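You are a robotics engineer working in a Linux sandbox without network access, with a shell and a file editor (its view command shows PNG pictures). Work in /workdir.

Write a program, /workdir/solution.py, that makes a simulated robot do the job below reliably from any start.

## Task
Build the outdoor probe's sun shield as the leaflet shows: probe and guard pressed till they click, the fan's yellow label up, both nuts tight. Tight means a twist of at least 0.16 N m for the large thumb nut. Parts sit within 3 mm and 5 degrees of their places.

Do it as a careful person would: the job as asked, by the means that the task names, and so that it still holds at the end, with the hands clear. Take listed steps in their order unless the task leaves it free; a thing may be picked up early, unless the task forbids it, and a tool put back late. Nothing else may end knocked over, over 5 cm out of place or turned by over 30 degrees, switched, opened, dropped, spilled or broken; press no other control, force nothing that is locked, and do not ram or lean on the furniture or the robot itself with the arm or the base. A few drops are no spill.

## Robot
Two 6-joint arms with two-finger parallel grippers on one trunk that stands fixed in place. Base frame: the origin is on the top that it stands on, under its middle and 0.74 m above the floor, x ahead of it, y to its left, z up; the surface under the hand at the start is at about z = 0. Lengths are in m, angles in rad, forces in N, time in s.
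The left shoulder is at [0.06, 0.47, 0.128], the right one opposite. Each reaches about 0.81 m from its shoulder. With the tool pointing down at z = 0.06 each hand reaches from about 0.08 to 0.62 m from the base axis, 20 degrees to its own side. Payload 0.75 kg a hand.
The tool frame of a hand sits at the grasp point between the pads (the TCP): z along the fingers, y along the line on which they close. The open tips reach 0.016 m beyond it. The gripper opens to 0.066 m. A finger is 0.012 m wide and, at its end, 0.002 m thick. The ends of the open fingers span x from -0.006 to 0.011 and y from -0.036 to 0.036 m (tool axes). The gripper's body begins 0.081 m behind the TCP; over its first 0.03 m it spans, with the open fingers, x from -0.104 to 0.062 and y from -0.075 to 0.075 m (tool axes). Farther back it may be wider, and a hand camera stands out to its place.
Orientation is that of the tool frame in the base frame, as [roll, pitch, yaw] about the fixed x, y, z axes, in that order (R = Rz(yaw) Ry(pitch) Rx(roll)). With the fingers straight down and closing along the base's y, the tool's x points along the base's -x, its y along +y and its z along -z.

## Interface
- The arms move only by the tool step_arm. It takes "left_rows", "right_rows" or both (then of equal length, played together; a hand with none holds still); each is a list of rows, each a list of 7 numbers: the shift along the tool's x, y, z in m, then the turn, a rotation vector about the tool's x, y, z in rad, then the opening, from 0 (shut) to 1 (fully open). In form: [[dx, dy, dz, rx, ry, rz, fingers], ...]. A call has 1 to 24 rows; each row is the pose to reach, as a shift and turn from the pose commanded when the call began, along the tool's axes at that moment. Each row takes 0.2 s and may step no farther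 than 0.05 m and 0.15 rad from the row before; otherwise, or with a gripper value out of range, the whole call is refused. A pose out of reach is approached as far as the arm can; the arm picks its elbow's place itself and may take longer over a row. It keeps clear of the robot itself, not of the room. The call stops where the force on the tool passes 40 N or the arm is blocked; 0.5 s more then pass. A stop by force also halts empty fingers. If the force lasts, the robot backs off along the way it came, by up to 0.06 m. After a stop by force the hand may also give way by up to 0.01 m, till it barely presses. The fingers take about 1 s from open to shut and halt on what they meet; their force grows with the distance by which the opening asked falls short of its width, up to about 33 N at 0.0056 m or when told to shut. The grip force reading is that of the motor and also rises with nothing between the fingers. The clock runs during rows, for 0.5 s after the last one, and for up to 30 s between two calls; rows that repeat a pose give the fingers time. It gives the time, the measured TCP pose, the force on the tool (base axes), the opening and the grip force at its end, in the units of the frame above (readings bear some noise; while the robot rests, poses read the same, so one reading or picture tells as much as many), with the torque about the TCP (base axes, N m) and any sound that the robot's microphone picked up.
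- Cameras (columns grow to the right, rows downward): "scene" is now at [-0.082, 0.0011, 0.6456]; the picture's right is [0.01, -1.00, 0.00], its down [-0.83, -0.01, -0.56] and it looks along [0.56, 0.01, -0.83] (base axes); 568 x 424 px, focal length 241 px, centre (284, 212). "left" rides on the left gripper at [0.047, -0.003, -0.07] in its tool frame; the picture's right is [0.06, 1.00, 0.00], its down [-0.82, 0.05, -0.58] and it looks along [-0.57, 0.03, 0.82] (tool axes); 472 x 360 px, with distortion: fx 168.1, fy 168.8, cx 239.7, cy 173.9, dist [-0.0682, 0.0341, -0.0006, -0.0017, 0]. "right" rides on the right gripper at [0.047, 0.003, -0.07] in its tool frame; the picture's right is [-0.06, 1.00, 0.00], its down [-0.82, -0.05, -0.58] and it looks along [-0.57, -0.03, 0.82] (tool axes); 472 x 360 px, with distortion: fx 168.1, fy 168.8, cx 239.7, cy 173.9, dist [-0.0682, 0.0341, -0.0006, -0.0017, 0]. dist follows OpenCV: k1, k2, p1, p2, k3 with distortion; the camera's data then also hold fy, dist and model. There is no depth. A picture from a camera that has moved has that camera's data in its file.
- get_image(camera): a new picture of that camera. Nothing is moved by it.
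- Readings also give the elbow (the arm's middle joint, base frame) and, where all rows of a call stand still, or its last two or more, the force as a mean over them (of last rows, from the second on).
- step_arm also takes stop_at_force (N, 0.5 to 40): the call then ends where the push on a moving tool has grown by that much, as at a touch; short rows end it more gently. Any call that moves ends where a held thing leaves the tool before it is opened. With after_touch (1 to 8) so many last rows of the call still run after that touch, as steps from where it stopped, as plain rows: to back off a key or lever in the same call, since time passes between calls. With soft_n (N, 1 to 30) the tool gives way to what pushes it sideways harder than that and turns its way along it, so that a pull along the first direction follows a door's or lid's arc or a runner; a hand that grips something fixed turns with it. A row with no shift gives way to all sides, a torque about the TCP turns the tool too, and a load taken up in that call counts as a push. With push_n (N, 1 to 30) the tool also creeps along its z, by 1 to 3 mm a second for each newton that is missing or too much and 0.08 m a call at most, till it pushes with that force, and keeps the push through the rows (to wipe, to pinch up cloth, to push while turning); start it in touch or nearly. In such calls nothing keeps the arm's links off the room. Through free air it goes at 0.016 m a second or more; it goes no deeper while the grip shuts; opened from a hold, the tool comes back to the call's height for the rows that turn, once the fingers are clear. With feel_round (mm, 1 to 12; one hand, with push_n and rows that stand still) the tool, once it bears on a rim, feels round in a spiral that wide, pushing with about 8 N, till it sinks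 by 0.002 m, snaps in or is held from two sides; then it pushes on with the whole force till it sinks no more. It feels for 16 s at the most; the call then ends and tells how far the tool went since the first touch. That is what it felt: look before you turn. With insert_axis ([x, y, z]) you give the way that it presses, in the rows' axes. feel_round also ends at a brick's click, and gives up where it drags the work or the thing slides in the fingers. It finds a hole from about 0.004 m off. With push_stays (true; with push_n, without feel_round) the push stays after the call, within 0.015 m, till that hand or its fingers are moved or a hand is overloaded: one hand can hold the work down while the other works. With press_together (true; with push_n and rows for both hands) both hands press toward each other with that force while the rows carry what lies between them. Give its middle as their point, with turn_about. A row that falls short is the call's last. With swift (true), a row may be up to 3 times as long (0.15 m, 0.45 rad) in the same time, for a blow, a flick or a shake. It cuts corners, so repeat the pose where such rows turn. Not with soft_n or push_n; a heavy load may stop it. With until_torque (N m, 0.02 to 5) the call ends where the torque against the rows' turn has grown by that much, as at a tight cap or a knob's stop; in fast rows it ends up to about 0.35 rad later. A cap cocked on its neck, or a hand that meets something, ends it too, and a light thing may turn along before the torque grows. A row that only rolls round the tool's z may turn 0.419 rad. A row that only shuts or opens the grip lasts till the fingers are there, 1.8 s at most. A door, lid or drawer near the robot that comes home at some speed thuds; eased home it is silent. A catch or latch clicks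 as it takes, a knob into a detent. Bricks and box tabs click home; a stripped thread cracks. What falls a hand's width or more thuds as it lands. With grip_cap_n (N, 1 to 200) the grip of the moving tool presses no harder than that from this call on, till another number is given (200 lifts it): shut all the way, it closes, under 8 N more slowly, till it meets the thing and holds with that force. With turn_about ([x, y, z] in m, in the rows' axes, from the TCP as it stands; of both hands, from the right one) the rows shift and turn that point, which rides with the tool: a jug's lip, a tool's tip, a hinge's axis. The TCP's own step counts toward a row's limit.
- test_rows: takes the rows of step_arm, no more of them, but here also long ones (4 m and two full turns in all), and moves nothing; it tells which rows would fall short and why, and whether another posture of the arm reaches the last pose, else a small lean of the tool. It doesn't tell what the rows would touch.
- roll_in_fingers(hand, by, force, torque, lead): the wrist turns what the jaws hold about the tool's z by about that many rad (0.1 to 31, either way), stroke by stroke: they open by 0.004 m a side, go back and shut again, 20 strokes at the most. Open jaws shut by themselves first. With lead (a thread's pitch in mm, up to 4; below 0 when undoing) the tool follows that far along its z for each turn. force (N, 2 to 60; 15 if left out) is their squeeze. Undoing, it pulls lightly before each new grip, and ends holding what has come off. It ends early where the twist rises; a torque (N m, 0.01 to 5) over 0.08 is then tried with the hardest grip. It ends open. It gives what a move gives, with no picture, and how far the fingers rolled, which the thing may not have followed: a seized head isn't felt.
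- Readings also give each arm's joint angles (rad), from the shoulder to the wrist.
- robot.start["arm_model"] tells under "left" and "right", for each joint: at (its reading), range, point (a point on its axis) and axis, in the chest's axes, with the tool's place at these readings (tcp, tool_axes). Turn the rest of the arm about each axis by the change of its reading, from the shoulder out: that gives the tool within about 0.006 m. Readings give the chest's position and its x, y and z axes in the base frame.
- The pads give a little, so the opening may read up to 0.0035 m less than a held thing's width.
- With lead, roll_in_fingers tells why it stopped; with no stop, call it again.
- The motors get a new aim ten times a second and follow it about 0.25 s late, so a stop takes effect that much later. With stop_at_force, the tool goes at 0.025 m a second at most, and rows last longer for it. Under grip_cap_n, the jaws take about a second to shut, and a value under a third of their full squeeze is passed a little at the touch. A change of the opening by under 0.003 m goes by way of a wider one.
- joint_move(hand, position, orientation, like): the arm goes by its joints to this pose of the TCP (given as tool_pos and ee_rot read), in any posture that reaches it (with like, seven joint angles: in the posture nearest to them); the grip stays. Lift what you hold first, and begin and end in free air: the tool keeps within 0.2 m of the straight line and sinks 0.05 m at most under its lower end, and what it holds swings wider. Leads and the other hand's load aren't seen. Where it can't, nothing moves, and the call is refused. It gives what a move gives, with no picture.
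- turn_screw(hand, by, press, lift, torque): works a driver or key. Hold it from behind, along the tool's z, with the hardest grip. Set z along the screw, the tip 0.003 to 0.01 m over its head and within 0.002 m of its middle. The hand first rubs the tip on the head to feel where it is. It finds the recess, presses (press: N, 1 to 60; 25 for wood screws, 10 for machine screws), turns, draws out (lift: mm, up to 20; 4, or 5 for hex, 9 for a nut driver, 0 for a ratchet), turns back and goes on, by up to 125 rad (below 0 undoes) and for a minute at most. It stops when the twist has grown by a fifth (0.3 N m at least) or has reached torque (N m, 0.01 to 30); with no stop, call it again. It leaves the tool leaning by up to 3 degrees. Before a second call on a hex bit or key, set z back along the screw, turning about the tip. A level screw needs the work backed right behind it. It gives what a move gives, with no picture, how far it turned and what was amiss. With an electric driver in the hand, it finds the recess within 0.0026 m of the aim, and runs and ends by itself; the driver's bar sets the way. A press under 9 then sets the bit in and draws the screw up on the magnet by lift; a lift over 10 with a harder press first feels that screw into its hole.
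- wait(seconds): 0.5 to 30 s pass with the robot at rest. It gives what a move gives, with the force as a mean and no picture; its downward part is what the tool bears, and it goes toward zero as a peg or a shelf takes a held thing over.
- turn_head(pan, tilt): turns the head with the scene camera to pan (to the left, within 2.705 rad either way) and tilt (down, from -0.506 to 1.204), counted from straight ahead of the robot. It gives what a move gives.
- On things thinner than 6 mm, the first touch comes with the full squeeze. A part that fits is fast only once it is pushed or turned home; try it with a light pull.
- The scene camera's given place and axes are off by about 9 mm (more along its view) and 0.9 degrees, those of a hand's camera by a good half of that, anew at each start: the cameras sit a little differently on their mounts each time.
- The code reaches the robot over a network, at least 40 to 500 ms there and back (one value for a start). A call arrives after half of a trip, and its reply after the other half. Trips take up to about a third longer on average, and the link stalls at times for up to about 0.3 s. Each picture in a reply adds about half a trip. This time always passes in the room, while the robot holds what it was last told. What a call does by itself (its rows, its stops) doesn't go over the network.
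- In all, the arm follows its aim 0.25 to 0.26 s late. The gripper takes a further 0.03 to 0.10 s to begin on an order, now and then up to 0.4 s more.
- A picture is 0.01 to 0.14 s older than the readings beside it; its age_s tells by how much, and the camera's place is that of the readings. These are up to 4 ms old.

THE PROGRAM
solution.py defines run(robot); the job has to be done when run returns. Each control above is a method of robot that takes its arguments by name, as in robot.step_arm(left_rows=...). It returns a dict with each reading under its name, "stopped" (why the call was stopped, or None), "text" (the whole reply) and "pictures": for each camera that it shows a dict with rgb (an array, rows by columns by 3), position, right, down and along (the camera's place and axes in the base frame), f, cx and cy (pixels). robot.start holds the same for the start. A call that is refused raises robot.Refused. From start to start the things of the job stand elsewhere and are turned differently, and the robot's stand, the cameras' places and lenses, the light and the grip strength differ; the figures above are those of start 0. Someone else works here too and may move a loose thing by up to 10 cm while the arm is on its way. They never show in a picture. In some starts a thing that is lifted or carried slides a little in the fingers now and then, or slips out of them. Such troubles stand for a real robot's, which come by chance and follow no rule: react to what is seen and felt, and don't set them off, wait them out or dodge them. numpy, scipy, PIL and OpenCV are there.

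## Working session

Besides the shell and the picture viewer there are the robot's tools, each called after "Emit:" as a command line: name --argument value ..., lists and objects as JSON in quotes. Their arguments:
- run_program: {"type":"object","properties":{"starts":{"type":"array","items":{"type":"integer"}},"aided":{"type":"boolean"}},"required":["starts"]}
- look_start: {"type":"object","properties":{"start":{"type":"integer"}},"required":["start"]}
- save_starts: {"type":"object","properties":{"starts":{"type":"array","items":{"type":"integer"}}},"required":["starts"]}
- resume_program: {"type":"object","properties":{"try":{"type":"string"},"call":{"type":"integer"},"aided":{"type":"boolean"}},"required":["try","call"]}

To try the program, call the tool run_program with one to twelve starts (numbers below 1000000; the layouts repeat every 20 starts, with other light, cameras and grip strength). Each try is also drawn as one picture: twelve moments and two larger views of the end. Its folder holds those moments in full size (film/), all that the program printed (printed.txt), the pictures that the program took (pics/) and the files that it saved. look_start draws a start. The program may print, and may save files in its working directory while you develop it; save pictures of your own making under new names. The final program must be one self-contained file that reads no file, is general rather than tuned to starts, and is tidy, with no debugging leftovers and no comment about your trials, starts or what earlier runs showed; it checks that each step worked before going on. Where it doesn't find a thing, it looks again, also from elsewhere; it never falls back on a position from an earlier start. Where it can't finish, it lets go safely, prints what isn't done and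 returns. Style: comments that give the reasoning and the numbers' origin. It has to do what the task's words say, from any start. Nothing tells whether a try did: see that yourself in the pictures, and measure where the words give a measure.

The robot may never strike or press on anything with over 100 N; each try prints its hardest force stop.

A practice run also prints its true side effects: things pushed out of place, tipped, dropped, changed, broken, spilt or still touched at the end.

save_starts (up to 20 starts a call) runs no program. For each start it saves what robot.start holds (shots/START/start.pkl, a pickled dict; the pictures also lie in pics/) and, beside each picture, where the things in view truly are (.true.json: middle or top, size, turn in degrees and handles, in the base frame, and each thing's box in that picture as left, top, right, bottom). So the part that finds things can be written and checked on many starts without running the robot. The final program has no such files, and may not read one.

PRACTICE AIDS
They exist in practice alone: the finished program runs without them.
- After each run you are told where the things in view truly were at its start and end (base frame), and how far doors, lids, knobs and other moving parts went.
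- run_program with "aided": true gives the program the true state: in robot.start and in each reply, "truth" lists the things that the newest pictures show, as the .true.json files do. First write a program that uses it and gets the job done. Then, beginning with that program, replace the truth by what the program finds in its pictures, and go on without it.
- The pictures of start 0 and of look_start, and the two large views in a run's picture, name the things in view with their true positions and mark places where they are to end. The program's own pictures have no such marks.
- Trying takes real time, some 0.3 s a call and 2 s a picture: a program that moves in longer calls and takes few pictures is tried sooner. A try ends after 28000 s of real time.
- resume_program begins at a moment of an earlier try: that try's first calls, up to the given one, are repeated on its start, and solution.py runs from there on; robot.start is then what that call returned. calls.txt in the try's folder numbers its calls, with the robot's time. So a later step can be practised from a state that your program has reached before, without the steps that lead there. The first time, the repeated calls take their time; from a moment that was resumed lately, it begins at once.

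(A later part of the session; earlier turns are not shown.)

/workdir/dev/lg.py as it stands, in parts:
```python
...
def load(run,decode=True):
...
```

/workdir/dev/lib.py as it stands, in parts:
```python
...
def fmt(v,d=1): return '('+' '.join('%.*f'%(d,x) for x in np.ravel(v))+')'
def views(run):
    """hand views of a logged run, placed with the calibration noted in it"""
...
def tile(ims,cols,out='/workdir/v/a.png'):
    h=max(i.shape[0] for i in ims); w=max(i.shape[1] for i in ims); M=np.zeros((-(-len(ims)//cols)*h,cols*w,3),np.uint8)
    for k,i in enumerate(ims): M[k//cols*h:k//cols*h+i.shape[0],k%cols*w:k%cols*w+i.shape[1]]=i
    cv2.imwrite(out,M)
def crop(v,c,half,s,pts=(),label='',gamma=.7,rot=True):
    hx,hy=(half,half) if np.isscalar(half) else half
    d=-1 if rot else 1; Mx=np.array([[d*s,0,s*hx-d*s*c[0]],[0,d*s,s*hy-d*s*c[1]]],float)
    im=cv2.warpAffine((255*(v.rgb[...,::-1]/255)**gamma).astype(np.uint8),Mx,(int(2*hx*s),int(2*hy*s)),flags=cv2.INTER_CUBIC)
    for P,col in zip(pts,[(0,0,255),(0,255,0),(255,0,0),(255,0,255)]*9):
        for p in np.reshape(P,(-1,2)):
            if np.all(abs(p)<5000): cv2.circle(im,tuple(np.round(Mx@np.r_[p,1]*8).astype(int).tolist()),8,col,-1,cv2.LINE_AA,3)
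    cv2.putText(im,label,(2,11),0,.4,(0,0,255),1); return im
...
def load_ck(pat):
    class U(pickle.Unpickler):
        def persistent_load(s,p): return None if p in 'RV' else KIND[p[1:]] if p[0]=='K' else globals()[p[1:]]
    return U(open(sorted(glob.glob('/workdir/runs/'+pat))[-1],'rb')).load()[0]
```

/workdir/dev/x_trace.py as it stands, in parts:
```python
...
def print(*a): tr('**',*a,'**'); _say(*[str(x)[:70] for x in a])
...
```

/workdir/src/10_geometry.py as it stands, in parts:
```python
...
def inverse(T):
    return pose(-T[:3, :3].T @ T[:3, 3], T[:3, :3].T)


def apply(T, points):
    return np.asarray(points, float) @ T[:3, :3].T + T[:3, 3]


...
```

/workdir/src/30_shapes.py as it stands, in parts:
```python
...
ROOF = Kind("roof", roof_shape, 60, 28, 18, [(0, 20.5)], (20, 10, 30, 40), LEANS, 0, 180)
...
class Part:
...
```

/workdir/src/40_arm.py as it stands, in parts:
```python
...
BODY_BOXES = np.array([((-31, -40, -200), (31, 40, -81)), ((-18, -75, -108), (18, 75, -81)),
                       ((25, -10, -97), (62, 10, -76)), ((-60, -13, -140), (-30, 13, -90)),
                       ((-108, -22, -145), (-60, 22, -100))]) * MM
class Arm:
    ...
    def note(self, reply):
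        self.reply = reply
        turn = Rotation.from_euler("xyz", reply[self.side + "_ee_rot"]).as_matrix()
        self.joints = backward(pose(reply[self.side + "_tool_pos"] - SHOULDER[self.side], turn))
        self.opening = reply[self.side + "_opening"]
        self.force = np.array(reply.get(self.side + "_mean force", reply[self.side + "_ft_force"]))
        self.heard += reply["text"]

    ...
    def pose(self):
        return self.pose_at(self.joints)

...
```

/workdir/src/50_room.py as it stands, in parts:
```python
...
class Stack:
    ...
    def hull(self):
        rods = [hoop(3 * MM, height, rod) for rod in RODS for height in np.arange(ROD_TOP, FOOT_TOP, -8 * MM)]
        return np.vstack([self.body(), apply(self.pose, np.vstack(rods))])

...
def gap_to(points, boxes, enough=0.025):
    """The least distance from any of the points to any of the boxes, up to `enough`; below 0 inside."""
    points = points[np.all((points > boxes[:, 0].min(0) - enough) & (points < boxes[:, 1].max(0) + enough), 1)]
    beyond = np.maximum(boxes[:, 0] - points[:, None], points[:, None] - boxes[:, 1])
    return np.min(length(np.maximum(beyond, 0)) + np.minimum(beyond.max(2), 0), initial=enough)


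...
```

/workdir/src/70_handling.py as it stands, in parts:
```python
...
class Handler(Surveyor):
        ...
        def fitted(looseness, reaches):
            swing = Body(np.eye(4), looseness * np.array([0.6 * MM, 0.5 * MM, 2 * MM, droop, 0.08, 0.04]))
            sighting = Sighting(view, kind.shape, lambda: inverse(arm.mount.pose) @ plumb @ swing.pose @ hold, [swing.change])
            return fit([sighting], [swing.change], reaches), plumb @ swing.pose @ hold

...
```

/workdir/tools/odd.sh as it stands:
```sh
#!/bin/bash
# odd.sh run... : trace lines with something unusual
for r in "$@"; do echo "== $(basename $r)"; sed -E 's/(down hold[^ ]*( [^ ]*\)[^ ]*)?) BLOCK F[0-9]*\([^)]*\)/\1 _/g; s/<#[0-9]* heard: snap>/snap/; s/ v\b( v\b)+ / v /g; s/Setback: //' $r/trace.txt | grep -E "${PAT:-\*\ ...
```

Emit:
run_program --starts '[161,162,149,150,151,152,153,154,156,158]' --aided true

```text
start 161: the program ran to its end; ended at 1541 s after 743 calls; force stops 0; side effects: none; picture: runs/030_start161/film.png
truly, at the start (base frame, m): shield foot middle [0.395, 0.092, 0.073], turned -86.0 degrees; louvre ring middle [0.259, 0.424, 0.012], turned -79.0 degrees; short spacer middle [0.215, 0.129, 0.008], turned 70.0 degrees; short spacer middle [0.246, 0.05, 0.008], turned 151.0 degrees; louvre ring middle [0.285, 0.286, 0.012], turned -79.0 degrees; short spacer middle [0.415, -0.193, 0.013], turned -56.0 degrees; short spacer middle [0.519, -0.231, 0.008], turned -14.0 degrees; louvre ring middle [0.396, 0.45, 0.012], turned -79.0 degrees; short spacer middle [0.299, -0.266, 0.013], turned -88.0 degrees; short spacer middle [0.19, 0.093, 0.008], turned 36.0 degrees; fan deck middle [0.422, 0.313, 0.017], turned -79.0 degrees; small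 fan middle [0.114, -0.119, 0.01], turned -65.0 degrees; shield roof middle [0.423, -0.098, 0.019], turned -176.0 degrees; long spacer middle [0.1, -0.199, 0.019], turned -34.0 degrees; long spacer middle [0.563, -0.188, 0.019], turned -119.0 degrees; long probe middle [0.34, -0.012, 0.027], turned 118.0 degrees
truly, at the end (base frame, m): shield foot middle [0.391, 0.094, 0.073], turned -94.0 degrees; louvre ring middle [0.392, 0.094, 0.032], turned 86.0 degrees; louvre ring middle [0.392, 0.094, 0.05], turned 85.0 degrees; louvre ring middle [0.392, 0.094, 0.069], turned -94.0 degrees; fan deck middle [0.391, 0.094, 0.092], turned -94.0 degrees; shield roof middle [0.392, 0.094, 0.135], turned -94.0 degrees; large thumb nut middle [0.394, 0.132, 0.141], turned -146.0 degrees; large thumb nut middle [0.389, 0.057, 0.141], turned -2.0 degrees; green t-shirt middle [0.307, -0.488, 0.039], its own corners (two of the hem, then the upper outer ends) [[0.388, -0.492, 0.006], [0.312, -0.511, 0.005], [0.291, -0.39, 0.005], [0.368, -0.561, 0.007]], the middle of its top edge [0.215, -0.435, 0.006], 17% lying open; washing basket middle [0.422, -0.478, 0.043], turned -90.0 degrees; green parts board middle [0.34, 0.368, 0.005], turned -79.0 degrees; orange t-shirt middle [0.514, -0.459, 0.039], its own corners (two of the hem, then the upper outer ends) [[0.49, -0.399, 0.005], [0.537, -0.45, 0.005], [0.504, -0.566, 0.005], [0.476, -0.483, 0.005]], the middle of its top edge [0.493, -0.475, 0.081], 17% lying open; blue plug middle [0.319, 0.69, 0.006], turned 90.0 degrees; red plug middle [0.277, 0.702, 0.006], turned 90.0 degrees; green plug middle [0.193, 0.695, 0.006], turned 90.0 degrees; orange plug middle [0.235, 0.73, 0.006], turned 90.0 degrees
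Setback: the fingers do not get hold of the short spacer
The sun shield is built.
sim 1541 s, 743 calls
real 2667 s cpu 103 s

start 162: the program ran to its end; ended at 1818 s after 829 calls; force stops 0; side effects: none; picture: runs/030_start162/film.png
truly, at the start (base frame, m): shield foot middle [0.369, 0.101, 0.073], turned -90.0 degrees; louvre ring middle [0.286, 0.422, 0.012], turned -95.0 degrees; short spacer middle [0.652, -0.189, 0.008], turned -149.0 degrees; short spacer middle [0.219, 0.131, 0.008], turned -137.0 degrees; louvre ring middle [0.261, 0.274, 0.012], turned -171.0 degrees; short spacer middle [0.134, -0.235, 0.008], turned 150.0 degrees; short spacer middle [0.436, -0.245, 0.013], turned 24.0 degrees; louvre ring middle [0.426, 0.41, 0.012], turned -95.0 degrees; short spacer middle [0.197, 0.027, 0.008], turned -54.0 degrees; short spacer middle [0.252, 0.069, 0.008], turned 150.0 degrees; fan deck middle [0.413, 0.27, 0.017], turned -95.0 degrees; small fan middle [0.108, -0.167, 0.01], turned 88.0 degrees; shield roof middle [0.432, -0.083, 0.019], turned -90.0 degrees; long spacer middle [0.326, -0.078, 0.024], turned -10.0 degrees; long spacer middle [0.293, -0.169, 0.024], turned -150.0 degrees; long probe middle [0.498, 0.135, 0.022], turned 146.0 degrees
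truly, at the end (base frame, m): shield foot middle [0.37, 0.102, 0.073], turned -89.0 degrees; louvre ring middle [0.37, 0.102, 0.032], turned -89.0 degrees; louvre ring middle [0.37, 0.102, 0.05], turned 91.0 degrees; louvre ring middle [0.37, 0.102, 0.069], turned -89.0 degrees; fan deck middle [0.37, 0.102, 0.092], turned -89.0 degrees; shield roof middle [0.37, 0.102, 0.135], turned -89.0 degrees; large thumb nut middle [0.371, 0.064, 0.141], turned 43.0 degrees; large thumb nut middle [0.369, 0.14, 0.141], turned 164.0 degrees; green t-shirt middle [0.307, -0.488, 0.039], its own corners (two of the hem, then the upper outer ends) [[0.388, -0.492, 0.006], [0.312, -0.511, 0.005], [0.291, -0.39, 0.005], [0.368, -0.561, 0.007]], the middle of its top edge [0.215, -0.435, 0.006], 17% lying open; washing basket middle [0.422, -0.478, 0.043], turned -90.0 degrees; green parts board middle [0.349, 0.346, 0.005], turned -95.0 degrees; orange t-shirt middle [0.514, -0.459, 0.039], its own corners (two of the hem, then the upper outer ends) [[0.49, -0.399, 0.005], [0.537, -0.45, 0.005], [0.504, -0.566, 0.005], [0.476, -0.483, 0.005]], the middle of its top edge [0.493, -0.475, 0.081], 17% lying open; blue plug middle [0.319, 0.69, 0.006], turned 90.0 degrees; red plug middle [0.277, 0.702, 0.006], turned 90.0 degrees; green plug middle [0.193, 0.695, 0.006], turned 90.0 degrees; orange plug middle [0.235, 0.73, 0.006], turned 90.0 degrees
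Setback: the short spacer is not as it was
Setback: the fan deck does not go home
Setback: the long spacer is not as it was
Setback: the thumb nut has slipped out of the fingers
The sun shield is built.
sim 1818 s, 829 calls
real 3317 s cpu 169 s

start 149: the program ran to its end; ended at 1393 s after 724 calls; force stops 0; side effects: none; picture: runs/030_start149/film.png
truly, at the start (base frame, m): shield foot middle [0.373, 0.114, 0.073], turned -88.0 degrees; louvre ring middle [0.27, 0.438, 0.012], turned -91.0 degrees; short spacer middle [0.133, -0.102, 0.008], turned -87.0 degrees; short spacer middle [0.409, -0.266, 0.013], turned 126.0 degrees; louvre ring middle [0.268, 0.298, 0.012], turned -91.0 degrees; short spacer middle [0.41, -0.307, 0.008], turned -165.0 degrees; short spacer middle [0.164, 0.002, 0.008], turned 171.0 degrees; louvre ring middle [0.41, 0.436, 0.012], turned -91.0 degrees; short spacer middle [0.162, -0.248, 0.008], turned 2.0 degrees; short spacer middle [0.601, -0.157, 0.008], turned 164.0 degrees; fan deck middle [0.408, 0.296, 0.017], turned -91.0 degrees; small fan middle [0.581, -0.22, 0.01], turned 89.0 degrees; shield roof middle [0.432, -0.083, 0.019], turned -90.0 degrees; long spacer middle [0.492, 0.029, 0.019], turned -101.0 degrees; long spacer middle [0.31, -0.015, 0.024], turned -98.0 degrees; long probe middle [0.231, -0.213, 0.027], turned 9.0 degrees
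truly, at the end (base frame, m): shield foot middle [0.365, 0.116, 0.073], turned -97.0 degrees; louvre ring middle [0.365, 0.115, 0.032], turned -97.0 degrees; louvre ring middle [0.365, 0.116, 0.05], turned -97.0 degrees; louvre ring middle [0.365, 0.115, 0.069], turned -97.0 degrees; fan deck middle [0.366, 0.116, 0.092], turned -97.0 degrees; shield roof middle [0.366, 0.115, 0.135], turned -97.0 degrees; large thumb nut middle [0.369, 0.154, 0.141], turned 148.0 degrees; large thumb nut middle [0.36, 0.078, 0.141], turned -171.0 degrees; green t-shirt middle [0.307, -0.488, 0.039], its own corners (two of the hem, then the upper outer ends) [[0.388, -0.492, 0.006], [0.312, -0.511, 0.005], [0.291, -0.39, 0.005], [0.368, -0.561, 0.007]], the middle of its top edge [0.215, -0.435, 0.006], 17% lying open; washing basket middle [0.422, -0.478, 0.043], turned -90.0 degrees; green parts board middle [0.339, 0.367, 0.005], turned -91.0 degrees; orange t-shirt middle [0.514, -0.459, 0.039], its own corners (two of the hem, then the upper outer ends) [[0.49, -0.399, 0.005], [0.537, -0.45, 0.005], [0.504, -0.566, 0.005], [0.476, -0.483, 0.005]], the middle of its top edge [0.493, -0.475, 0.081], 17% lying open; blue plug middle [0.319, 0.69, 0.006], turned 90.0 degrees; red plug middle [0.277, 0.702, 0.006], turned 90.0 degrees; green plug middle [0.193, 0.695, 0.006], turned 90.0 degrees; orange plug middle [0.235, 0.73, 0.006], turned 90.0 degrees
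The sun shield is built.
sim 1392 s, 724 calls
real 2425 s cpu 97 s

start 150: the program ran to its end; ended at 2375 s after 931 calls; force stops 0; side effects: none; picture: runs/030_start150/film.png
truly, at the start (base frame, m): shield foot middle [0.404, 0.121, 0.073], turned -88.0 degrees; louvre ring middle [0.293, 0.444, 0.012], turned -88.0 degrees; short spacer middle [0.254, -0.045, 0.013], turned 30.0 degrees; short spacer middle [0.318, -0.307, 0.008], turned 59.0 degrees; louvre ring middle [0.297, 0.304, 0.012], turned -88.0 degrees; short spacer middle [0.392, -0.282, 0.013], turned -150.0 degrees; short spacer middle [0.555, -0.24, 0.008], turned -67.0 degrees; louvre ring middle [0.433, 0.448, 0.012], turned -88.0 degrees; short spacer middle [0.167, -0.121, 0.008], turned 124.0 degrees; short spacer middle [0.106, -0.223, 0.008], turned 174.0 degrees; fan deck middle [0.437, 0.308, 0.017], turned -88.0 degrees; small fan middle [0.362, -0.213, 0.015], turned 118.0 degrees; shield roof middle [0.432, -0.083, 0.019], turned -90.0 degrees; long spacer middle [0.511, 0.004, 0.019], turned -19.0 degrees; long spacer middle [0.454, -0.206, 0.024], turned 61.0 degrees; long probe middle [0.27, 0.198, 0.022], turned -156.0 degrees
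truly, at the end (base frame, m): shield foot middle [0.334, 0.056, 0.078], turned -130.0 degrees; louvre ring middle [0.334, 0.052, 0.036], turned -130.0 degrees; louvre ring middle [0.334, 0.054, 0.055], turned -130.0 degrees; louvre ring middle [0.334, 0.055, 0.073], turned -130.0 degrees; fan deck middle [0.335, 0.058, 0.096], turned -129.0 degrees; shield roof middle [0.334, 0.06, 0.139], turned -130.0 degrees; large thumb nut middle [0.247, -0.088, 0.017], turned -154.0 degrees; large thumb nut middle [0.31, 0.032, 0.148], turned 150.0 degrees; green t-shirt middle [0.307, -0.488, 0.039], its own corners (two of the hem, then the upper outer ends) [[0.388, -0.493, 0.006], [0.312, -0.511, 0.005], [0.291, -0.39, 0.005], [0.368, -0.561, 0.007]], the middle of its top edge [0.215, -0.435, 0.006], 17% lying open; washing basket middle [0.422, -0.478, 0.043], turned -90.0 degrees; orange t-shirt middle [0.514, -0.459, 0.039], its own corners (two of the hem, then the upper outer ends) [[0.49, -0.399, 0.005], [0.537, -0.45, 0.005], [0.504, -0.567, 0.005], [0.475, -0.484, 0.005]], the middle of its top edge [0.493, -0.475, 0.081], 17% lying open; green parts board middle [0.367, -0.15, 0.008], turned -90.0 degrees; sun shield leaflet middle [0.635, 0.107, 0.133], turned -90.0 degrees; green parts board middle [0.365, 0.376, 0.005], turned -88.0 degrees
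Setback: the short spacer is not as it was
Setback: the thumb nut has slipped out of the fingers
Setback: the thumb nut is not as it was
Setback: the thumb nut has slipped out of the fingers
Setback: the thumb nut has slipped out of the fingers
Setback: the thumb nut has slipped out of the fingers
Setback: the thumb nut is not as it was
Setback: the thumb nut has slipped out of the fingers
CRASH RuntimeError('dev abort') [('run', 2214), ('run', 2085), ('persist', 2071), ('new', 2124), ('_',
real 3996 s cpu 765 s

start 151: the program ran to its end; ended at 1398 s after 737 calls; force stops 0; side effects: none; picture: runs/030_start151/film.png
truly, at the start (base frame, m): shield foot middle [0.312, 0.114, 0.073], turned -145.0 degrees; louvre ring middle [0.291, 0.448, 0.012], turned -89.0 degrees; short spacer middle [0.083, -0.091, 0.008], turned 159.0 degrees; louvre ring middle [0.294, 0.308, 0.012], turned -89.0 degrees; short spacer middle [0.265, -0.131, 0.013], turned -53.0 degrees; louvre ring middle [0.431, 0.451, 0.012], turned -89.0 degrees; short spacer middle [0.199, 0.118, 0.008], turned 101.0 degrees; short spacer middle [0.143, -0.107, 0.008], turned 26.0 degrees; fan deck middle [0.434, 0.311, 0.017], turned -89.0 degrees; small fan middle [0.139, -0.023, 0.01], turned 16.0 degrees; shield roof middle [0.432, -0.083, 0.019], turned -90.0 degrees; long spacer middle [0.507, 0.156, 0.019], turned 73.0 degrees; long spacer middle [0.336, -0.209, 0.024], turned -71.0 degrees; long probe middle [0.497, 0.023, 0.022], turned 125.0 degrees; sintered probe guard middle [0.174, 0.17, 0.013], turned -8.0 degrees; large thumb nut middle [0.179, 0.275, 0.007], turned -167.0 degrees
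truly, at the end (base frame, m): shield foot middle [0.309, 0.12, 0.073], turned -141.0 degrees; louvre ring middle [0.31, 0.12, 0.032], turned 39.0 degrees; louvre ring middle [0.309, 0.121, 0.05], turned 39.0 degrees; louvre ring middle [0.309, 0.12, 0.069], turned 39.0 degrees; fan deck middle [0.309, 0.12, 0.092], turned 39.0 degrees; shield roof middle [0.309, 0.12, 0.135], turned -142.0 degrees; large thumb nut middle [0.339, 0.144, 0.141], turned 174.0 degrees; large thumb nut middle [0.279, 0.096, 0.141], turned -168.0 degrees; green t-shirt middle [0.307, -0.488, 0.039], its own corners (two of the hem, then the upper outer ends) [[0.388, -0.493, 0.006], [0.312, -0.511, 0.005], [0.291, -0.39, 0.005], [0.368, -0.561, 0.007]], the middle of its top edge [0.215, -0.435, 0.006], 17% lying open; washing basket middle [0.422, -0.478, 0.043], turned -90.0 degrees; green parts board middle [0.363, 0.38, 0.005], turned -89.0 degrees; orange t-shirt middle [0.514, -0.459, 0.039], its own corners (two of the hem, then the upper outer ends) [[0.49, -0.399, 0.005], [0.537, -0.45, 0.005], [0.504, -0.567, 0.005], [0.475, -0.484, 0.005]], the middle of its top edge [0.493, -0.475, 0.081], 17% lying open; blue plug middle [0.319, 0.69, 0.006], turned 90.0 degrees; red plug middle [0.277, 0.702, 0.006], turned 90.0 degrees; green plug middle [0.193, 0.695, 0.006], turned 90.0 degrees; orange plug middle [0.235, 0.73, 0.006], turned 90.0 degrees
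Setback: the fan deck does not go home
Setback: the fingers do not get hold of the thumb nut
Setback: the fingers do not get hold of the thumb nut
The sun shield is built.
sim 1398 s, 737 calls
real 2613 s cpu 107 s

start 152: the program ran to its end; ended at 1700 s after 865 calls; force stops 0; side effects: none; picture: runs/030_start152/film.png
truly, at the start (base frame, m): shield foot middle [0.381, 0.134, 0.073], turned -91.0 degrees; louvre ring middle [0.274, 0.455, 0.012], turned -93.0 degrees; short spacer middle [0.363, -0.202, 0.013], turned 33.0 degrees; short spacer middle [0.279, 0.065, 0.008], turned 121.0 degrees; louvre ring middle [0.267, 0.315, 0.012], turned -93.0 degrees; short spacer middle [0.622, -0.154, 0.008], turned 87.0 degrees; short spacer middle [0.14, -0.289, 0.008], turned 52.0 degrees; louvre ring middle [0.414, 0.448, 0.012], turned -93.0 degrees; short spacer middle [0.215, -0.002, 0.008], turned -119.0 degrees; short spacer middle [0.132, 0.103, 0.008], turned -26.0 degrees; fan deck middle [0.407, 0.308, 0.017], turned -93.0 degrees; small fan middle [0.407, -0.248, 0.015], turned -43.0 degrees; shield roof middle [0.444, -0.098, 0.019], turned -102.0 degrees; long spacer middle [0.435, 0.006, 0.019], turned -79.0 degrees; long spacer middle [0.537, -0.142, 0.019], turned 114.0 degrees; long probe middle [0.478, 0.081, 0.022], turned 59.0 degrees
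truly, at the end (base frame, m): shield foot middle [0.378, 0.134, 0.073], turned -94.0 degrees; louvre ring middle [0.378, 0.134, 0.069], turned 86.0 degrees; louvre ring middle [0.377, 0.133, 0.032], turned -94.0 degrees; louvre ring middle [0.378, 0.134, 0.05], turned 86.0 degrees; fan deck middle [0.378, 0.133, 0.092], turned -94.0 degrees; small fan middle [0.378, 0.133, 0.104], turned 86.0 degrees; shield roof middle [0.295, 0.144, 0.057], turned -97.0 degrees; long spacer middle [0.376, 0.096, 0.113], turned -169.0 degrees; long spacer middle [0.38, 0.171, 0.113], turned 150.0 degrees; large thumb nut middle [0.38, 0.172, 0.139], turned -107.0 degrees; large thumb nut middle [0.375, 0.096, 0.139], turned 78.0 degrees; green t-shirt middle [0.307, -0.488, 0.039], its own corners (two of the hem, then the upper outer ends) [[0.388, -0.492, 0.006], [0.312, -0.511, 0.005], [0.291, -0.39, 0.005], [0.368, -0.561, 0.007]], the middle of its top edge [0.215, -0.435, 0.006], 17% lying open; washing basket middle [0.422, -0.478, 0.043], turned -90.0 degrees; green parts board middle [0.341, 0.381, 0.005], turned -93.0 degrees; orange t-shirt middle [0.514, -0.459, 0.039], its own corners (two of the hem, then the upper outer ends) [[0.49, -0.399, 0.005], [0.537, -0.45, 0.005], [0.504, -0.566, 0.005], [0.476, -0.483, 0.005]], the middle of its top edge [0.493, -0.475, 0.081], 17% lying open; blue plug middle [0.319, 0.69, 0.006], turned 90.0 degrees
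Setback: the louvre ring is turned otherwise than it seemed
Setback: the thumb nut is not as it was
The sun shield is built.
sim 1700 s, 865 calls
real 2963 s cpu 107 s

start 153: the program ran to its end; ended at 2052 s after 931 calls; force stops 0; side effects: none; picture: runs/030_start153/film.png
truly, at the start (base frame, m): shield foot middle [0.357, 0.061, 0.073], turned 158.0 degrees; louvre ring middle [0.304, 0.39, 0.012], turned -92.0 degrees; short spacer middle [0.095, -0.324, 0.008], turned 4.0 degrees; louvre ring middle [0.3, 0.25, 0.012], turned -92.0 degrees; short spacer middle [0.327, -0.351, 0.008], turned 2.0 degrees; louvre ring middle [0.444, 0.386, 0.012], turned -92.0 degrees; short spacer middle [0.426, -0.328, 0.013], turned -150.0 degrees; fan deck middle [0.44, 0.246, 0.017], turned -92.0 degrees; small fan middle [0.264, -0.281, 0.015], turned -155.0 degrees; shield roof middle [0.429, -0.148, 0.019], turned 127.0 degrees; long spacer middle [0.481, -0.014, 0.019], turned 83.0 degrees; long spacer middle [0.389, -0.352, 0.019], turned -73.0 degrees; long probe middle [0.23, 0.076, 0.022], turned 149.0 degrees; sintered probe guard middle [0.291, -0.213, 0.018], turned -59.0 degrees; large thumb nut middle [0.179, -0.038, 0.007], turned 19.0 degrees; large thumb nut middle [0.57, -0.299, 0.007], turned -25.0 degrees
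truly, at the end (base frame, m): shield foot middle [0.342, 0.066, 0.073], turned 145.0 degrees; louvre ring middle [0.342, 0.066, 0.032], turned -35.0 degrees; louvre ring middle [0.342, 0.066, 0.05], turned -35.0 degrees; louvre ring middle [0.342, 0.066, 0.069], turned 145.0 degrees; fan deck middle [0.342, 0.065, 0.092], turned -36.0 degrees; shield roof middle [0.342, 0.065, 0.135], turned 144.0 degrees; large thumb nut middle [0.373, 0.044, 0.141], turned 147.0 degrees; large thumb nut middle [0.311, 0.088, 0.141], turned 12.0 degrees; green t-shirt middle [0.307, -0.538, 0.039], its own corners (two of the hem, then the upper outer ends) [[0.388, -0.543, 0.006], [0.312, -0.561, 0.005], [0.291, -0.44, 0.005], [0.368, -0.611, 0.007]], the middle of its top edge [0.215, -0.485, 0.006], 17% lying open; washing basket middle [0.422, -0.528, 0.043], turned -90.0 degrees; orange t-shirt middle [0.514, -0.509, 0.039], its own corners (two of the hem, then the upper outer ends) [[0.49, -0.449, 0.005], [0.537, -0.5, 0.005], [0.504, -0.617, 0.005], [0.475, -0.534, 0.005]], the middle of its top edge [0.493, -0.525, 0.081], 17% lying open; green parts board middle [0.372, 0.318, 0.005], turned -92.0 degrees; blue plug middle [0.319, 0.64, 0.006], turned 90.0 degrees; red plug middle [0.277, 0.652, 0.006], turned 90.0 degrees; green plug middle [0.193, 0.645, 0.006], turned 90.0 degrees; orange plug middle [0.235, 0.68, 0.006], turned 90.0 degrees
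Setback: the probe guard is not as it was
The sun shield is built.
sim 2052 s, 931 calls
real 3830 s cpu 128 s

start 154: the program ran to its end; ended at 946 s after 366 calls; force stops 1, the hardest at 42 N; side effects: none; picture: runs/030_start154/film.png
truly, at the start (base frame, m): shield foot middle [0.367, 0.107, 0.073], turned -90.0 degrees; louvre ring middle [0.289, 0.445, 0.012], turned -90.0 degrees; short spacer middle [0.234, 0.135, 0.008], turned 172.0 degrees; short spacer middle [0.341, 0.004, 0.008], turned 137.0 degrees; louvre ring middle [0.289, 0.305, 0.012], turned -90.0 degrees; short spacer middle [0.32, -0.069, 0.013], turned -141.0 degrees; short spacer middle [0.297, -0.131, 0.013], turned 24.0 degrees; louvre ring middle [0.429, 0.446, 0.012], turned -90.0 degrees; short spacer middle [0.276, -0.026, 0.013], turned -131.0 degrees; fan deck middle [0.429, 0.306, 0.017], turned -90.0 degrees; small fan middle [0.154, -0.289, 0.01], turned -62.0 degrees; shield roof middle [0.433, -0.101, 0.019], turned -143.0 degrees; long spacer middle [0.508, 0.127, 0.019], turned 116.0 degrees; long spacer middle [0.396, -0.216, 0.024], turned -24.0 degrees; long probe middle [0.264, -0.111, 0.027], turned -107.0 degrees; sintered probe guard middle [0.59, -0.148, 0.013], turned 123.0 degrees
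truly, at the end (base frame, m): shield foot middle [0.372, 0.099, 0.073], turned -78.0 degrees; louvre ring middle [0.289, 0.445, 0.012], turned -90.0 degrees; short spacer middle [0.267, 0.05, 0.008], turned -84.0 degrees; louvre ring middle [0.289, 0.305, 0.012], turned -90.0 degrees; short spacer middle [0.297, -0.132, 0.013], turned 24.0 degrees; louvre ring middle [0.429, 0.446, 0.012], turned -90.0 degrees; short spacer middle [0.181, -0.005, 0.008], turned -168.0 degrees; fan deck middle [0.429, 0.306, 0.017], turned -90.0 degrees; small fan middle [0.154, -0.289, 0.01], turned -62.0 degrees; shield roof middle [0.433, -0.102, 0.019], turned -143.0 degrees; long spacer middle [0.508, 0.127, 0.019], turned 116.0 degrees; long spacer middle [0.396, -0.217, 0.024], turned -24.0 degrees; long probe middle [0.383, 0.126, 0.022], turned -54.0 degrees; large thumb nut middle [0.164, -0.142, 0.007], turned -1.0 degrees; large thumb nut middle [0.216, 0.085, 0.007], turned -92.0 degrees; green t-shirt middle [0.307, -0.488, 0.039], its own corners (two of the hem, then the upper outer ends) [[0.388, -0.492, 0.006], [0.312, -0.511, 0.005], [0.291, -0.39, 0.005], [0.368, -0.561, 0.007]], the middle of its top edge [0.215, -0.435, 0.006], 17% lying open
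Setback: the probe has slipped out of the fingers
Setback: the probe is not as it was
Setback: the probe is not as it was
Setback: the fingers do not get hold of the probe
Setback: the fingers do not get hold of the probe
Setback: the fingers do not get hold of the probe
Setback: the probe is not as it was
Setback: the probe does not go on
Setback: the probe does not go on
Setback: the probe does not go on
Not done: the probe is not on, the probe guard is not on, the louvre r
sim 946 s, 366 calls
real 1320 s cpu 328 s

start 156: the program ran to its end; ended at 2043 s after 854 calls; force stops 0; side effects: none; picture: runs/030_start156/film.png
truly, at the start (base frame, m): shield foot middle [0.354, 0.101, 0.073], turned -105.0 degrees; louvre ring middle [0.292, 0.441, 0.012], turned -96.0 degrees; short spacer middle [0.239, 0.169, 0.008], turned -58.0 degrees; short spacer middle [0.282, -0.274, 0.013], turned 100.0 degrees; louvre ring middle [0.278, 0.302, 0.012], turned -96.0 degrees; short spacer middle [0.346, -0.243, 0.013], turned -13.0 degrees; short spacer middle [0.499, 0.076, 0.008], turned -116.0 degrees; louvre ring middle [0.431, 0.427, 0.012], turned -96.0 degrees; short spacer middle [0.284, -0.147, 0.013], turned 130.0 degrees; fan deck middle [0.417, 0.288, 0.017], turned -96.0 degrees; small fan middle [0.29, -0.045, 0.015], turned 0.0 degrees; shield roof middle [0.432, -0.083, 0.019], turned -90.0 degrees; long spacer middle [0.504, 0.005, 0.019], turned 144.0 degrees; long spacer middle [0.343, -0.307, 0.019], turned 33.0 degrees; long probe middle [0.185, 0.004, 0.022], turned 177.0 degrees; sintered probe guard middle [0.47, -0.173, 0.018], turned -78.0 degrees
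truly, at the end (base frame, m): shield foot middle [0.332, 0.129, 0.073], turned -140.0 degrees; louvre ring middle [0.331, 0.129, 0.032], turned -140.0 degrees; louvre ring middle [0.331, 0.129, 0.05], turned -140.0 degrees; louvre ring middle [0.331, 0.129, 0.069], turned -140.0 degrees; fan deck middle [0.332, 0.129, 0.092], turned -140.0 degrees; shield roof middle [0.332, 0.128, 0.135], turned -140.0 degrees; large thumb nut middle [0.271, 0.05, 0.012], turned -104.0 degrees; large thumb nut middle [0.361, 0.153, 0.141], turned 131.0 degrees; green t-shirt middle [0.307, -0.488, 0.039], its own corners (two of the hem, then the upper outer ends) [[0.388, -0.492, 0.006], [0.312, -0.511, 0.005], [0.291, -0.39, 0.005], [0.368, -0.561, 0.007]], the middle of its top edge [0.215, -0.435, 0.006], 17% lying open; washing basket middle [0.422, -0.478, 0.043], turned -90.0 degrees; orange t-shirt middle [0.514, -0.459, 0.039], its own corners (two of the hem, then the upper outer ends) [[0.49, -0.399, 0.005], [0.537, -0.45, 0.005], [0.504, -0.566, 0.005], [0.476, -0.483, 0.005]], the middle of its top edge [0.493, -0.475, 0.081], 17% lying open; sun shield leaflet middle [0.637, 0.1, 0.133], turned -87.0 degrees; green parts board middle [0.355, 0.365, 0.005], turned -96.0 degrees; green parts board middle [0.367, -0.148, 0.008], turned -90.0 degrees
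Setback: the thumb nut is not as it was
Setback: the thumb nut has slipped out of the fingers
Setback: the thumb nut has slipped out of the fingers
Setback: the thumb nut has slipped out of the fingers
Setback: the thumb nut has slipped out of the fingers
CRASH RuntimeError('dev abort') [('run', 2214), ('run', 2085), ('persist', 2071), ('new', 2124), ('_',
real 3516 s cpu 523 s

start 158: the program ran to its end; ended at 1612 s after 694 calls; force stops 0; side effects: none; picture: runs/030_start158/film.png
truly, at the start (base frame, m): shield foot middle [0.383, 0.109, 0.073], turned 3.0 degrees; louvre ring middle [0.271, 0.449, 0.012], turned -90.0 degrees; short spacer middle [0.237, -0.192, 0.013], turned -62.0 degrees; short spacer middle [0.134, -0.236, 0.008], turned -150.0 degrees; louvre ring middle [0.272, 0.309, 0.012], turned -90.0 degrees; short spacer middle [0.315, -0.044, 0.013], turned 99.0 degrees; louvre ring middle [0.411, 0.45, 0.012], turned -90.0 degrees; short spacer middle [0.176, -0.107, 0.008], turned 16.0 degrees; short spacer middle [0.481, 0.115, 0.008], turned 119.0 degrees; fan deck middle [0.412, 0.31, 0.017], turned -90.0 degrees; small fan middle [0.424, -0.217, 0.015], turned 99.0 degrees; shield roof middle [0.432, -0.083, 0.019], turned -90.0 degrees; long spacer middle [0.579, -0.166, 0.019], turned 163.0 degrees; long spacer middle [0.648, -0.181, 0.019], turned 59.0 degrees; long probe middle [0.503, -0.21, 0.027], turned -30.0 degrees; sintered probe guard middle [0.395, -0.265, 0.018], turned 70.0 degrees
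truly, at the end (base frame, m): shield foot middle [0.379, 0.107, 0.073], turned -4.0 degrees; louvre ring middle [0.38, 0.108, 0.068], turned -4.0 degrees; louvre ring middle [0.38, 0.107, 0.032], turned -5.0 degrees; louvre ring middle [0.379, 0.107, 0.05], turned 175.0 degrees; fan deck middle [0.38, 0.108, 0.092], turned -4.0 degrees; small fan middle [0.381, 0.109, 0.103], turned -4.0 degrees; shield roof middle [0.432, -0.083, 0.019], turned -90.0 degrees; long spacer middle [0.417, 0.105, 0.112], turned -80.0 degrees; long spacer middle [0.648, -0.181, 0.019], turned 59.0 degrees; large thumb nut middle [0.125, 0.084, 0.007], turned 34.0 degrees; large thumb nut middle [0.282, 0.128, 0.007], turned -131.0 degrees; green t-shirt middle [0.307, -0.488, 0.039], its own corners (two of the hem, then the upper outer ends) [[0.388, -0.493, 0.006], [0.312, -0.511, 0.005], [0.291, -0.39, 0.005], [0.368, -0.561, 0.007]], the middle of its top edge [0.215, -0.435, 0.006], 17% lying open; washing basket middle [0.422, -0.478, 0.043], turned -90.0 degrees; green parts board middle [0.341, 0.38, 0.005], turned -90.0 degrees; orange t-shirt middle [0.514, -0.459, 0.039], its own corners (two of the hem, then the upper outer ends) [[0.49, -0.399, 0.005], [0.537, -0.45, 0.005], [0.504, -0.567, 0.005], [0.475, -0.484, 0.005]], the middle of its top edge [0.493, -0.475, 0.081], 17% lying open; blue plug middle [0.319, 0.69, 0.006], turned 90.0 degrees
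Setback: the louvre ring is turned otherwise than it seemed
Setback: the long spacer is not as it was
Setback: the fingers do not get hold of the long spacer
Setback: no hand can take the long spacer
Setback: the long spacer is not as it was
Setback: the long spacer is not as it was
Setback: the long spacer is not as it was
Setback: the fingers do not get hold of the long spacer
Setback: the fingers do not get hold of the long spacer
Setback: the long spacer is not as it was
Setback: the long spacer is not as it was
Not done: the long spacer is not on, the roof is not on, the thumb nut
sim 1612 s, 694 calls
real 2437 s cpu 492 s
```

```bash
cd /workdir; cp -r src dev/src_030; cat /tmp/o2; W=700 tools/odd.sh runs/030_start150 runs/030_start156; echo; echo == 152; grep -A1 -E "^(14|15|16)" runs/030_start152/trace.txt | cut -c1-500 | head -8
```

```text
fan 90 62s  | R>t90R/50>/30>R>FAIL(220 30 0) | /50>/30>R>/30>FAIL(150 -50 0) | /50>/30>/30>/30>FAIL(120 140 0)
fan 180 76s  | /-40>t90/50^>R>/30>FAIL(150 -50 0) | R>t90FAIL(219 65 20) | R>t90/50^>/30>/30>FAIL(240 90 0)
louvre ring 180 173s  | /-40^>t66R> | /-40^>t66 | /-40^>t66
louvre ring 165 160s  | /-30^>t66R> | R^>t66 | /40^>t66
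louvre ring 15 16s  | /20^> | R^> | /20^>
fan deck 15 27s  | R^>>R^>>FAIL(130 -70 0) | R^>>R>>FAIL(110 210 0) | /20^>>>>FAIL(160 80 0)
roof 15 14s  | R>R>/40 | R>/40 | R>/40
== 030_start150
3 short spa #140 [L30#140 loc0 EXAM#142 SEEK short 0.94 (241 -127 14)t0 true(4.8 -1.5 -1.4)T0 ** the short spacer is not as it was **
17 thumb nut #680 [R30#680 loc91 v o24.0] down <#688 stopped in row 13 (right hand): the held thing left the tool; the commanded pose is now the measured one> ** the thumb nut has slipped out of the fingers **
17 thumb nut #691 AGAIN#691 anc1 stk83 stk79 stk79 SEEK thumb 0.80 (379 75 141)t180 true(4.1 -0.9 -0.1)T0 [L50#736 loc43t180 EXAM#738 SEEK thumb 0.79 (377 76 145)t178 true(5.6 -2.4 -4.0)T0 ** the thumb nut is not as it was **
17 thumb nut #746 [L50#746 loc62t178 v o24.0] down <#754 stopped in row 7 (left hand): the held thing left the tool; the commanded pose is now the measured one> ** the thumb nut has slipped out of the fingers **
17 thumb nut #757 AGAIN#757 anc1 stk85 stk82 stk80 SEEK thumb 0.82 (334 51 145)t178 true(5.4 -2.7 -4.2)T0 [L50#801 loc77(-2 1 1)t178 v(-1.5 -0.6 -0.6) o23.0] down <#808 stopped in row 5 (left hand): the held thing left the tool; the commanded pose is now the measured one> ** the thumb nut has slipped out of the fingers **
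17 thumb nut #811 AGAIN#811 anc2 stk84 stk83 stk81 SEEK thumb 0.79 (330 50 145)t178 true(5.8 -1.9 -4.4)T0 [L50#855 loc77(-2 1 1)t178 v(-1.0 1.5 -1.0) o23.0] down <#862 stopped in row 5 (left hand): the held thing left the tool; the commanded pose is now the measured one> ** the thumb nut has slipped out of the fingers **
17 thumb nut #865 AGAIN#865 anc1 stk83 stk83 stk85 SEEK thumb 0.81 (329 46 141)t180 true(4.1 -1.2 -0.1)T0 [L50#909 loc48t180 EXAM#911 SEEK thumb 0.79 (328 48 145)t178 true(5.2 -2.7 -4.0)T0 ** the thumb nut is not as it was **
17 thumb nut #919 [L50#919 loc82t178 v o23.4] down <#928 stopped in row 5 (left hand): the held thing left the tool; the commanded pose is now the measured one> ** the thumb nut has slipped out of the fingers **
17 thumb nut #931 ** CRASH RuntimeError('dev abort') [('run', 2214), ('run', 2085), ('persist', 2071), ('new', 2124), ('_', 2203), ('next_step', 2060), ('fit_part', 1943), ('new', 2124), ('_', 2174)] ** ** real 3996 s cpu 765 s **
== 030_start156
1 probe gua #70 [R30#70 loc83 v o11.5] down hold100 _ @(180 21 12) [L30#88 loc95 v o12.0] hold96 stk67 tip64 v snap p6 p0 <#110 heard: pop> |#111 stk89 ok TRUE(-1.0 1.0 0.5)T1
16 thumb nut #510 [R30#510 loc49 EXAM#513 SEEK thumb 0.47 NONE true(1.3 1.0 2.0)T23 ** the thumb nut is not as it was **
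17 thumb nut #664 [R30#664 loc81t20 v o23.4] down hold81 v @(170 20 7) [L0#679 loc81 v o22.9] <#689 stopped in row 10 (left hand): the held thing left the tool; the commanded pose is now the measured one> ** the thumb nut has slipped out of the fingers **
17 thumb nut #692 AGAIN#692 anc0 stk67 stk75 stk82 SEEK thumb 0.80 (365 142 145)t179 true(-1.4 1.1 -3.8)T0 [L50#736 loc68t179 v o23.8] down <#743 stopped in row 6 (left hand): the held thing left the tool; the commanded pose is now the measured one> ** the thumb nut has slipped out of the fingers **
17 thumb nut #800 AGAIN#800 anc1 stk35(1 -7 0) stk39(-1 -11 -0) stk51(0 -10 0) SEEK thumb 0.89 (378 187 148)t5 true(-1.3 0.1 0.2)T5 [L0#844 loc97t5 v o22.9] <#851 stopped in row 12 (left hand): the held thing left the tool; the commanded pose is now the measured one> ** the thumb nut has slipped out of the fingers **
17 thumb nut #854 ** CRASH RuntimeError('dev abort') [('run', 2214), ('run', 2085), ('persist', 2071), ('new', 2124), ('_', 2203), ('next_step', 2060), ('fit_part', 1943), ('new', 2124), ('_', 2174)] ** ** real 3516 s cpu 523 s **

== 152
14 long spac #494 [R30#494 loc89 v(0.1 -1.7 0.1) o11.8] down hold88 v @(191 10 19) [L30#514 loc77 v o11.8] hold78 stk88 tip61 v v v v |#539 stk87 sit67 ok TRUE(-1.4 0.0 -0.6)T0
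15 roof #542 [L40#542 loc100 loc100 v(1.5 0.2 -0.3) o16.6] hold72 v v(0.7 -1.1 -1.7) BLOCK F8(1.2 -0.2 2.6) p3 wig-2.1 v p3 wig-0.3 |#564 stk74 sit93 ok TRUE(-1.0 1.0 1.0)T0y0
16 thumb nut #567 [L0#567 loc97 v o23.5] hold79 stk53 tip92 v v v |#584 stk46 sit68 ok
17 tighten #587
```

```bash
cd /workdir; sed -n '/^16 /,$p' runs/030_start152/trace.txt | cut -c1-330; python - <<'E'
exec(open('/workdir/dev/lib.py').read())
V=[v for v in views('030_start152') if 560<v.n<600]
print([(v.n,v.tag) for v in V])
tile([crop(v,(236,180),(236,180),.8,label=str(v.n)) for v in V[:6]],3)
for v in V: print(v.n,[(t['name'][-5:],t['centre'],t['tilt']) for t in v.truth if 'roof' in t['name']])
E
```

```text
16 thumb nut #567 [L0#567 loc97 v o23.5] hold79 stk53 tip92 v v v |#584 stk46 sit68 ok
17 tighten #587
    run_down #587 stk46 at_nut64 v S6 False
    run_down #597 stk51(-2 -2 0) at_nut77 v S3 S5 False
    run_down #613 stk55(-2 -3 0) at_nut81 v S3 S4 False
    run_down #629 stk54(-2 -2 0) at_nut85 v S6 False
    run_down #640 stk58(-4 -2 0) at_nut86 v S4 False
    run_down #653 stk57(-2 -1 0) at_nut87 v S5 False
    run_down #664 stk62(-3 -3 0) at_nut85 v S4 False
    run_down #676 stk65(-2 -1 -0) at_nut93 v(1.0 0.7 -0.9) <#685 tq> S5@1.6 True
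    pull_tight #688 anc0 stk57(-2 -1 -0) at_nut89 v r3/-2 p6 r33/25 r36/28 p0 True
17 thumb nut #707 [L20#707 loc35 EXAM#710 SEEK thumb 0.80 (214 -120 11)t20 truenone ** Setback: the thumb nut is not as it was **
17 thumb nut #717 [R30#717 loc78t20 v(0.5 1.2 -0.1) o23.8] down hold100 v @(181 10 7) [L0#732 loc97 v o23.8] hold85 stk28 tip59 v v(1.2 -0.6 2.0) v |#752 stk58 sit74 ok
18 tighten #755
    run_down #755 stk57 at_nut75 v S1 S4 False
    run_down #771 stk59(4 3 -0) at_nut75 v S3 S3 S4 False
    run_down #791 stk60(3 3 -0) at_nut78 v S3 S3 S3 S4 False
    run_down #815 stk55(3 4 -0) at_nut86 v <#824 tq> S3@0.4 True
    pull_tight #827 anc0 stk52(3 3 -0) at_nut78 v r6/1 p6 r40/31 r41/25 p0 True
18 tighten #844
    pull_tight #844 stk48 at_nut79 v r6/0 p6 r29/21 r29/17 r27/21 r17/12 r5/8 r18/16 r42/33 r40/33 p0 True ** The sun shield is built. ** ** sim 1700 s, 865 calls ** ** real 2963 s cpu 107 s **
[(566, 'look_at_stack'), (569, 'take'), (576, 'start_on'), (586, 'look_at_stack'), (589, 'look_at_stack'), (597, '_')]
566 [(' roof', [0.38, 0.135, 0.135], 0)]
569 [(' roof', [0.38, 0.135, 0.135], 0)]
576 [(' roof', [0.301, 0.135, 0.058], 57)]
586 [(' roof', [0.3, 0.135, 0.058], 58)]
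589 [(' roof', [0.3, 0.135, 0.058], 58)]
597 [(' roof', [0.299, 0.136, 0.058], 58)]
```

View /workdir/v/a.png

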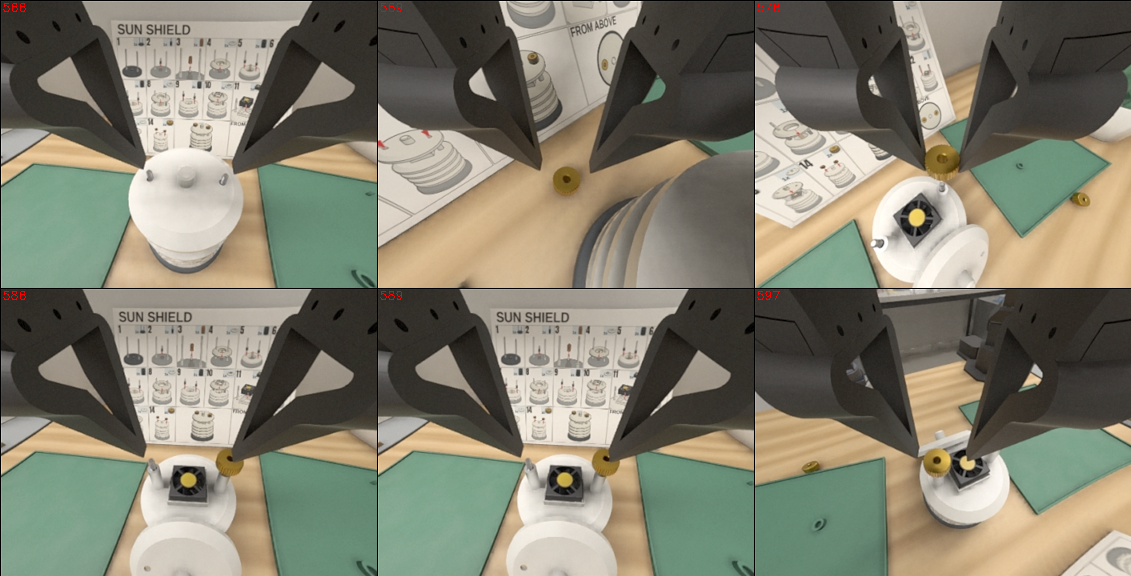

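```bash
cd /workdir; python - <<'E'
exec(open('/workdir/dev/lib.py').read())
b=load_ck('030_start152/ck_*_567_16.pkl'); L=[l for l in lg.load('030_start152',False) if l[0]!='note']; a=b.left
roof=Part(ROOF,b.room.stack.pose@b.room.stack.fitted[-1].pose); P=roof.hull()
for n in range(568,577):
    o=L[n][2]
    if 'left_tool_pos' not in o: continue
    a.note(o); q=apply(inverse(a.pose),P)
    d=[min(q,key=lambda p:gap_to(p[None],B[None],.1)) for B in BODY_BOXES]
    print(n,L[n][0],fmt(a.pose[:3,3]*1e3,0),fmt(a.force,0),[('%.0f'%(gap_to(p[None],B[None],.1)*1e3)+fmt(p*1e3,0)) for p,B in zip(d,BODY_BOXES)][:3])
q=apply(inverse(a.pose),P)
for n in (574,575):
  r=np.array(L[n][1]['left_rows']); print(n,(r[:12,:3]*1e3).round().astype(int).tolist())
E
ls runs/030_start152/film runs/030_start152 | head -30 | tr '\n' ' '
```

```text
568 step_arm (490 126 52) (1 -1 2) ['6(29 -41 -75)', '7(21 -75 -75)', '6(61 -15 -75)']
570 step_arm (488 127 32) (2 -0 3) ['1(28 -41 -95)', '2(20 -74 -95)', '5(60 -15 -95)']
571 step_arm (488 127 26) (1 -0 2) ['-0(28 -40 -101)', '1(19 -73 -101)', '4(60 -14 -97)']
572 step_arm (488 126 23) (1 -1 2) ['-0(28 -40 -104)', '2(20 -73 -104)', '5(60 -14 -100)']
573 step_arm (488 126 22) (3 -2 2) ['-0(28 -40 -104)', '2(20 -73 -105)', '5(60 -14 -101)']
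574 step_arm (487 126 20) (2 -1 5) ['-1(28 -39 -106)', '1(19 -72 -106)', '7(60 -13 -103)']
575 step_arm (383 93 204) (7 -8 2) ['100(74 67 82)', '100(74 67 82)', '100(74 67 82)']
574 [[0, 0, 0]]
575 [[1, 3, -37], [6, 2, -60], [11, 1, -82], [15, 1, -105], [20, 0, -127], [24, -1, -150], [29, -1, -172], [32, -2, -185], [36, -3, -207], [39, -14, -215], [41, -38, -216], [46, -71, -215]]
runs/030_start152: calls.txt ck_102.0_0.2198_45_0.pkl ck_1052.1_0.3664_542_15.pkl ck_1100.2_0.3674_567_16.pkl ck_1133.5_0.3687_587_17.pkl ck_1378.3_0.3546_707_17.pkl ck_1401.2_0.2145_717_17.pkl ck_147.5_0.3681_69_1.pkl ck_1481.8_0.3522_755_18.pkl ck_1665.5_0.3817_844_18.pkl ck_197.3_0.3691_99_2.pkl ck_203.6_0.3167_102_2.pkl ck_257.2_0.3689_131_3.pkl ck_316.0_0.3681_163_4.pkl ck_365.5_0.3679_189_5.pkl ck_417.6_0.3685_216_6.pkl ck_477.3_0.3697_250_7.pkl ck_570.7_0.3682_294_8.pkl ck_621.0_0.3682_320_9.pkl ck_712.6_0.3674_364_10.pkl ck_804.6_0.3680_410_11.pkl ck_846.0_0.3689_434_12.pkl ck_922.7_0.3693_471_13.pkl ck_962.6_0.3680_494_14.pkl film film.png log.pkl pics printed.txt 
```

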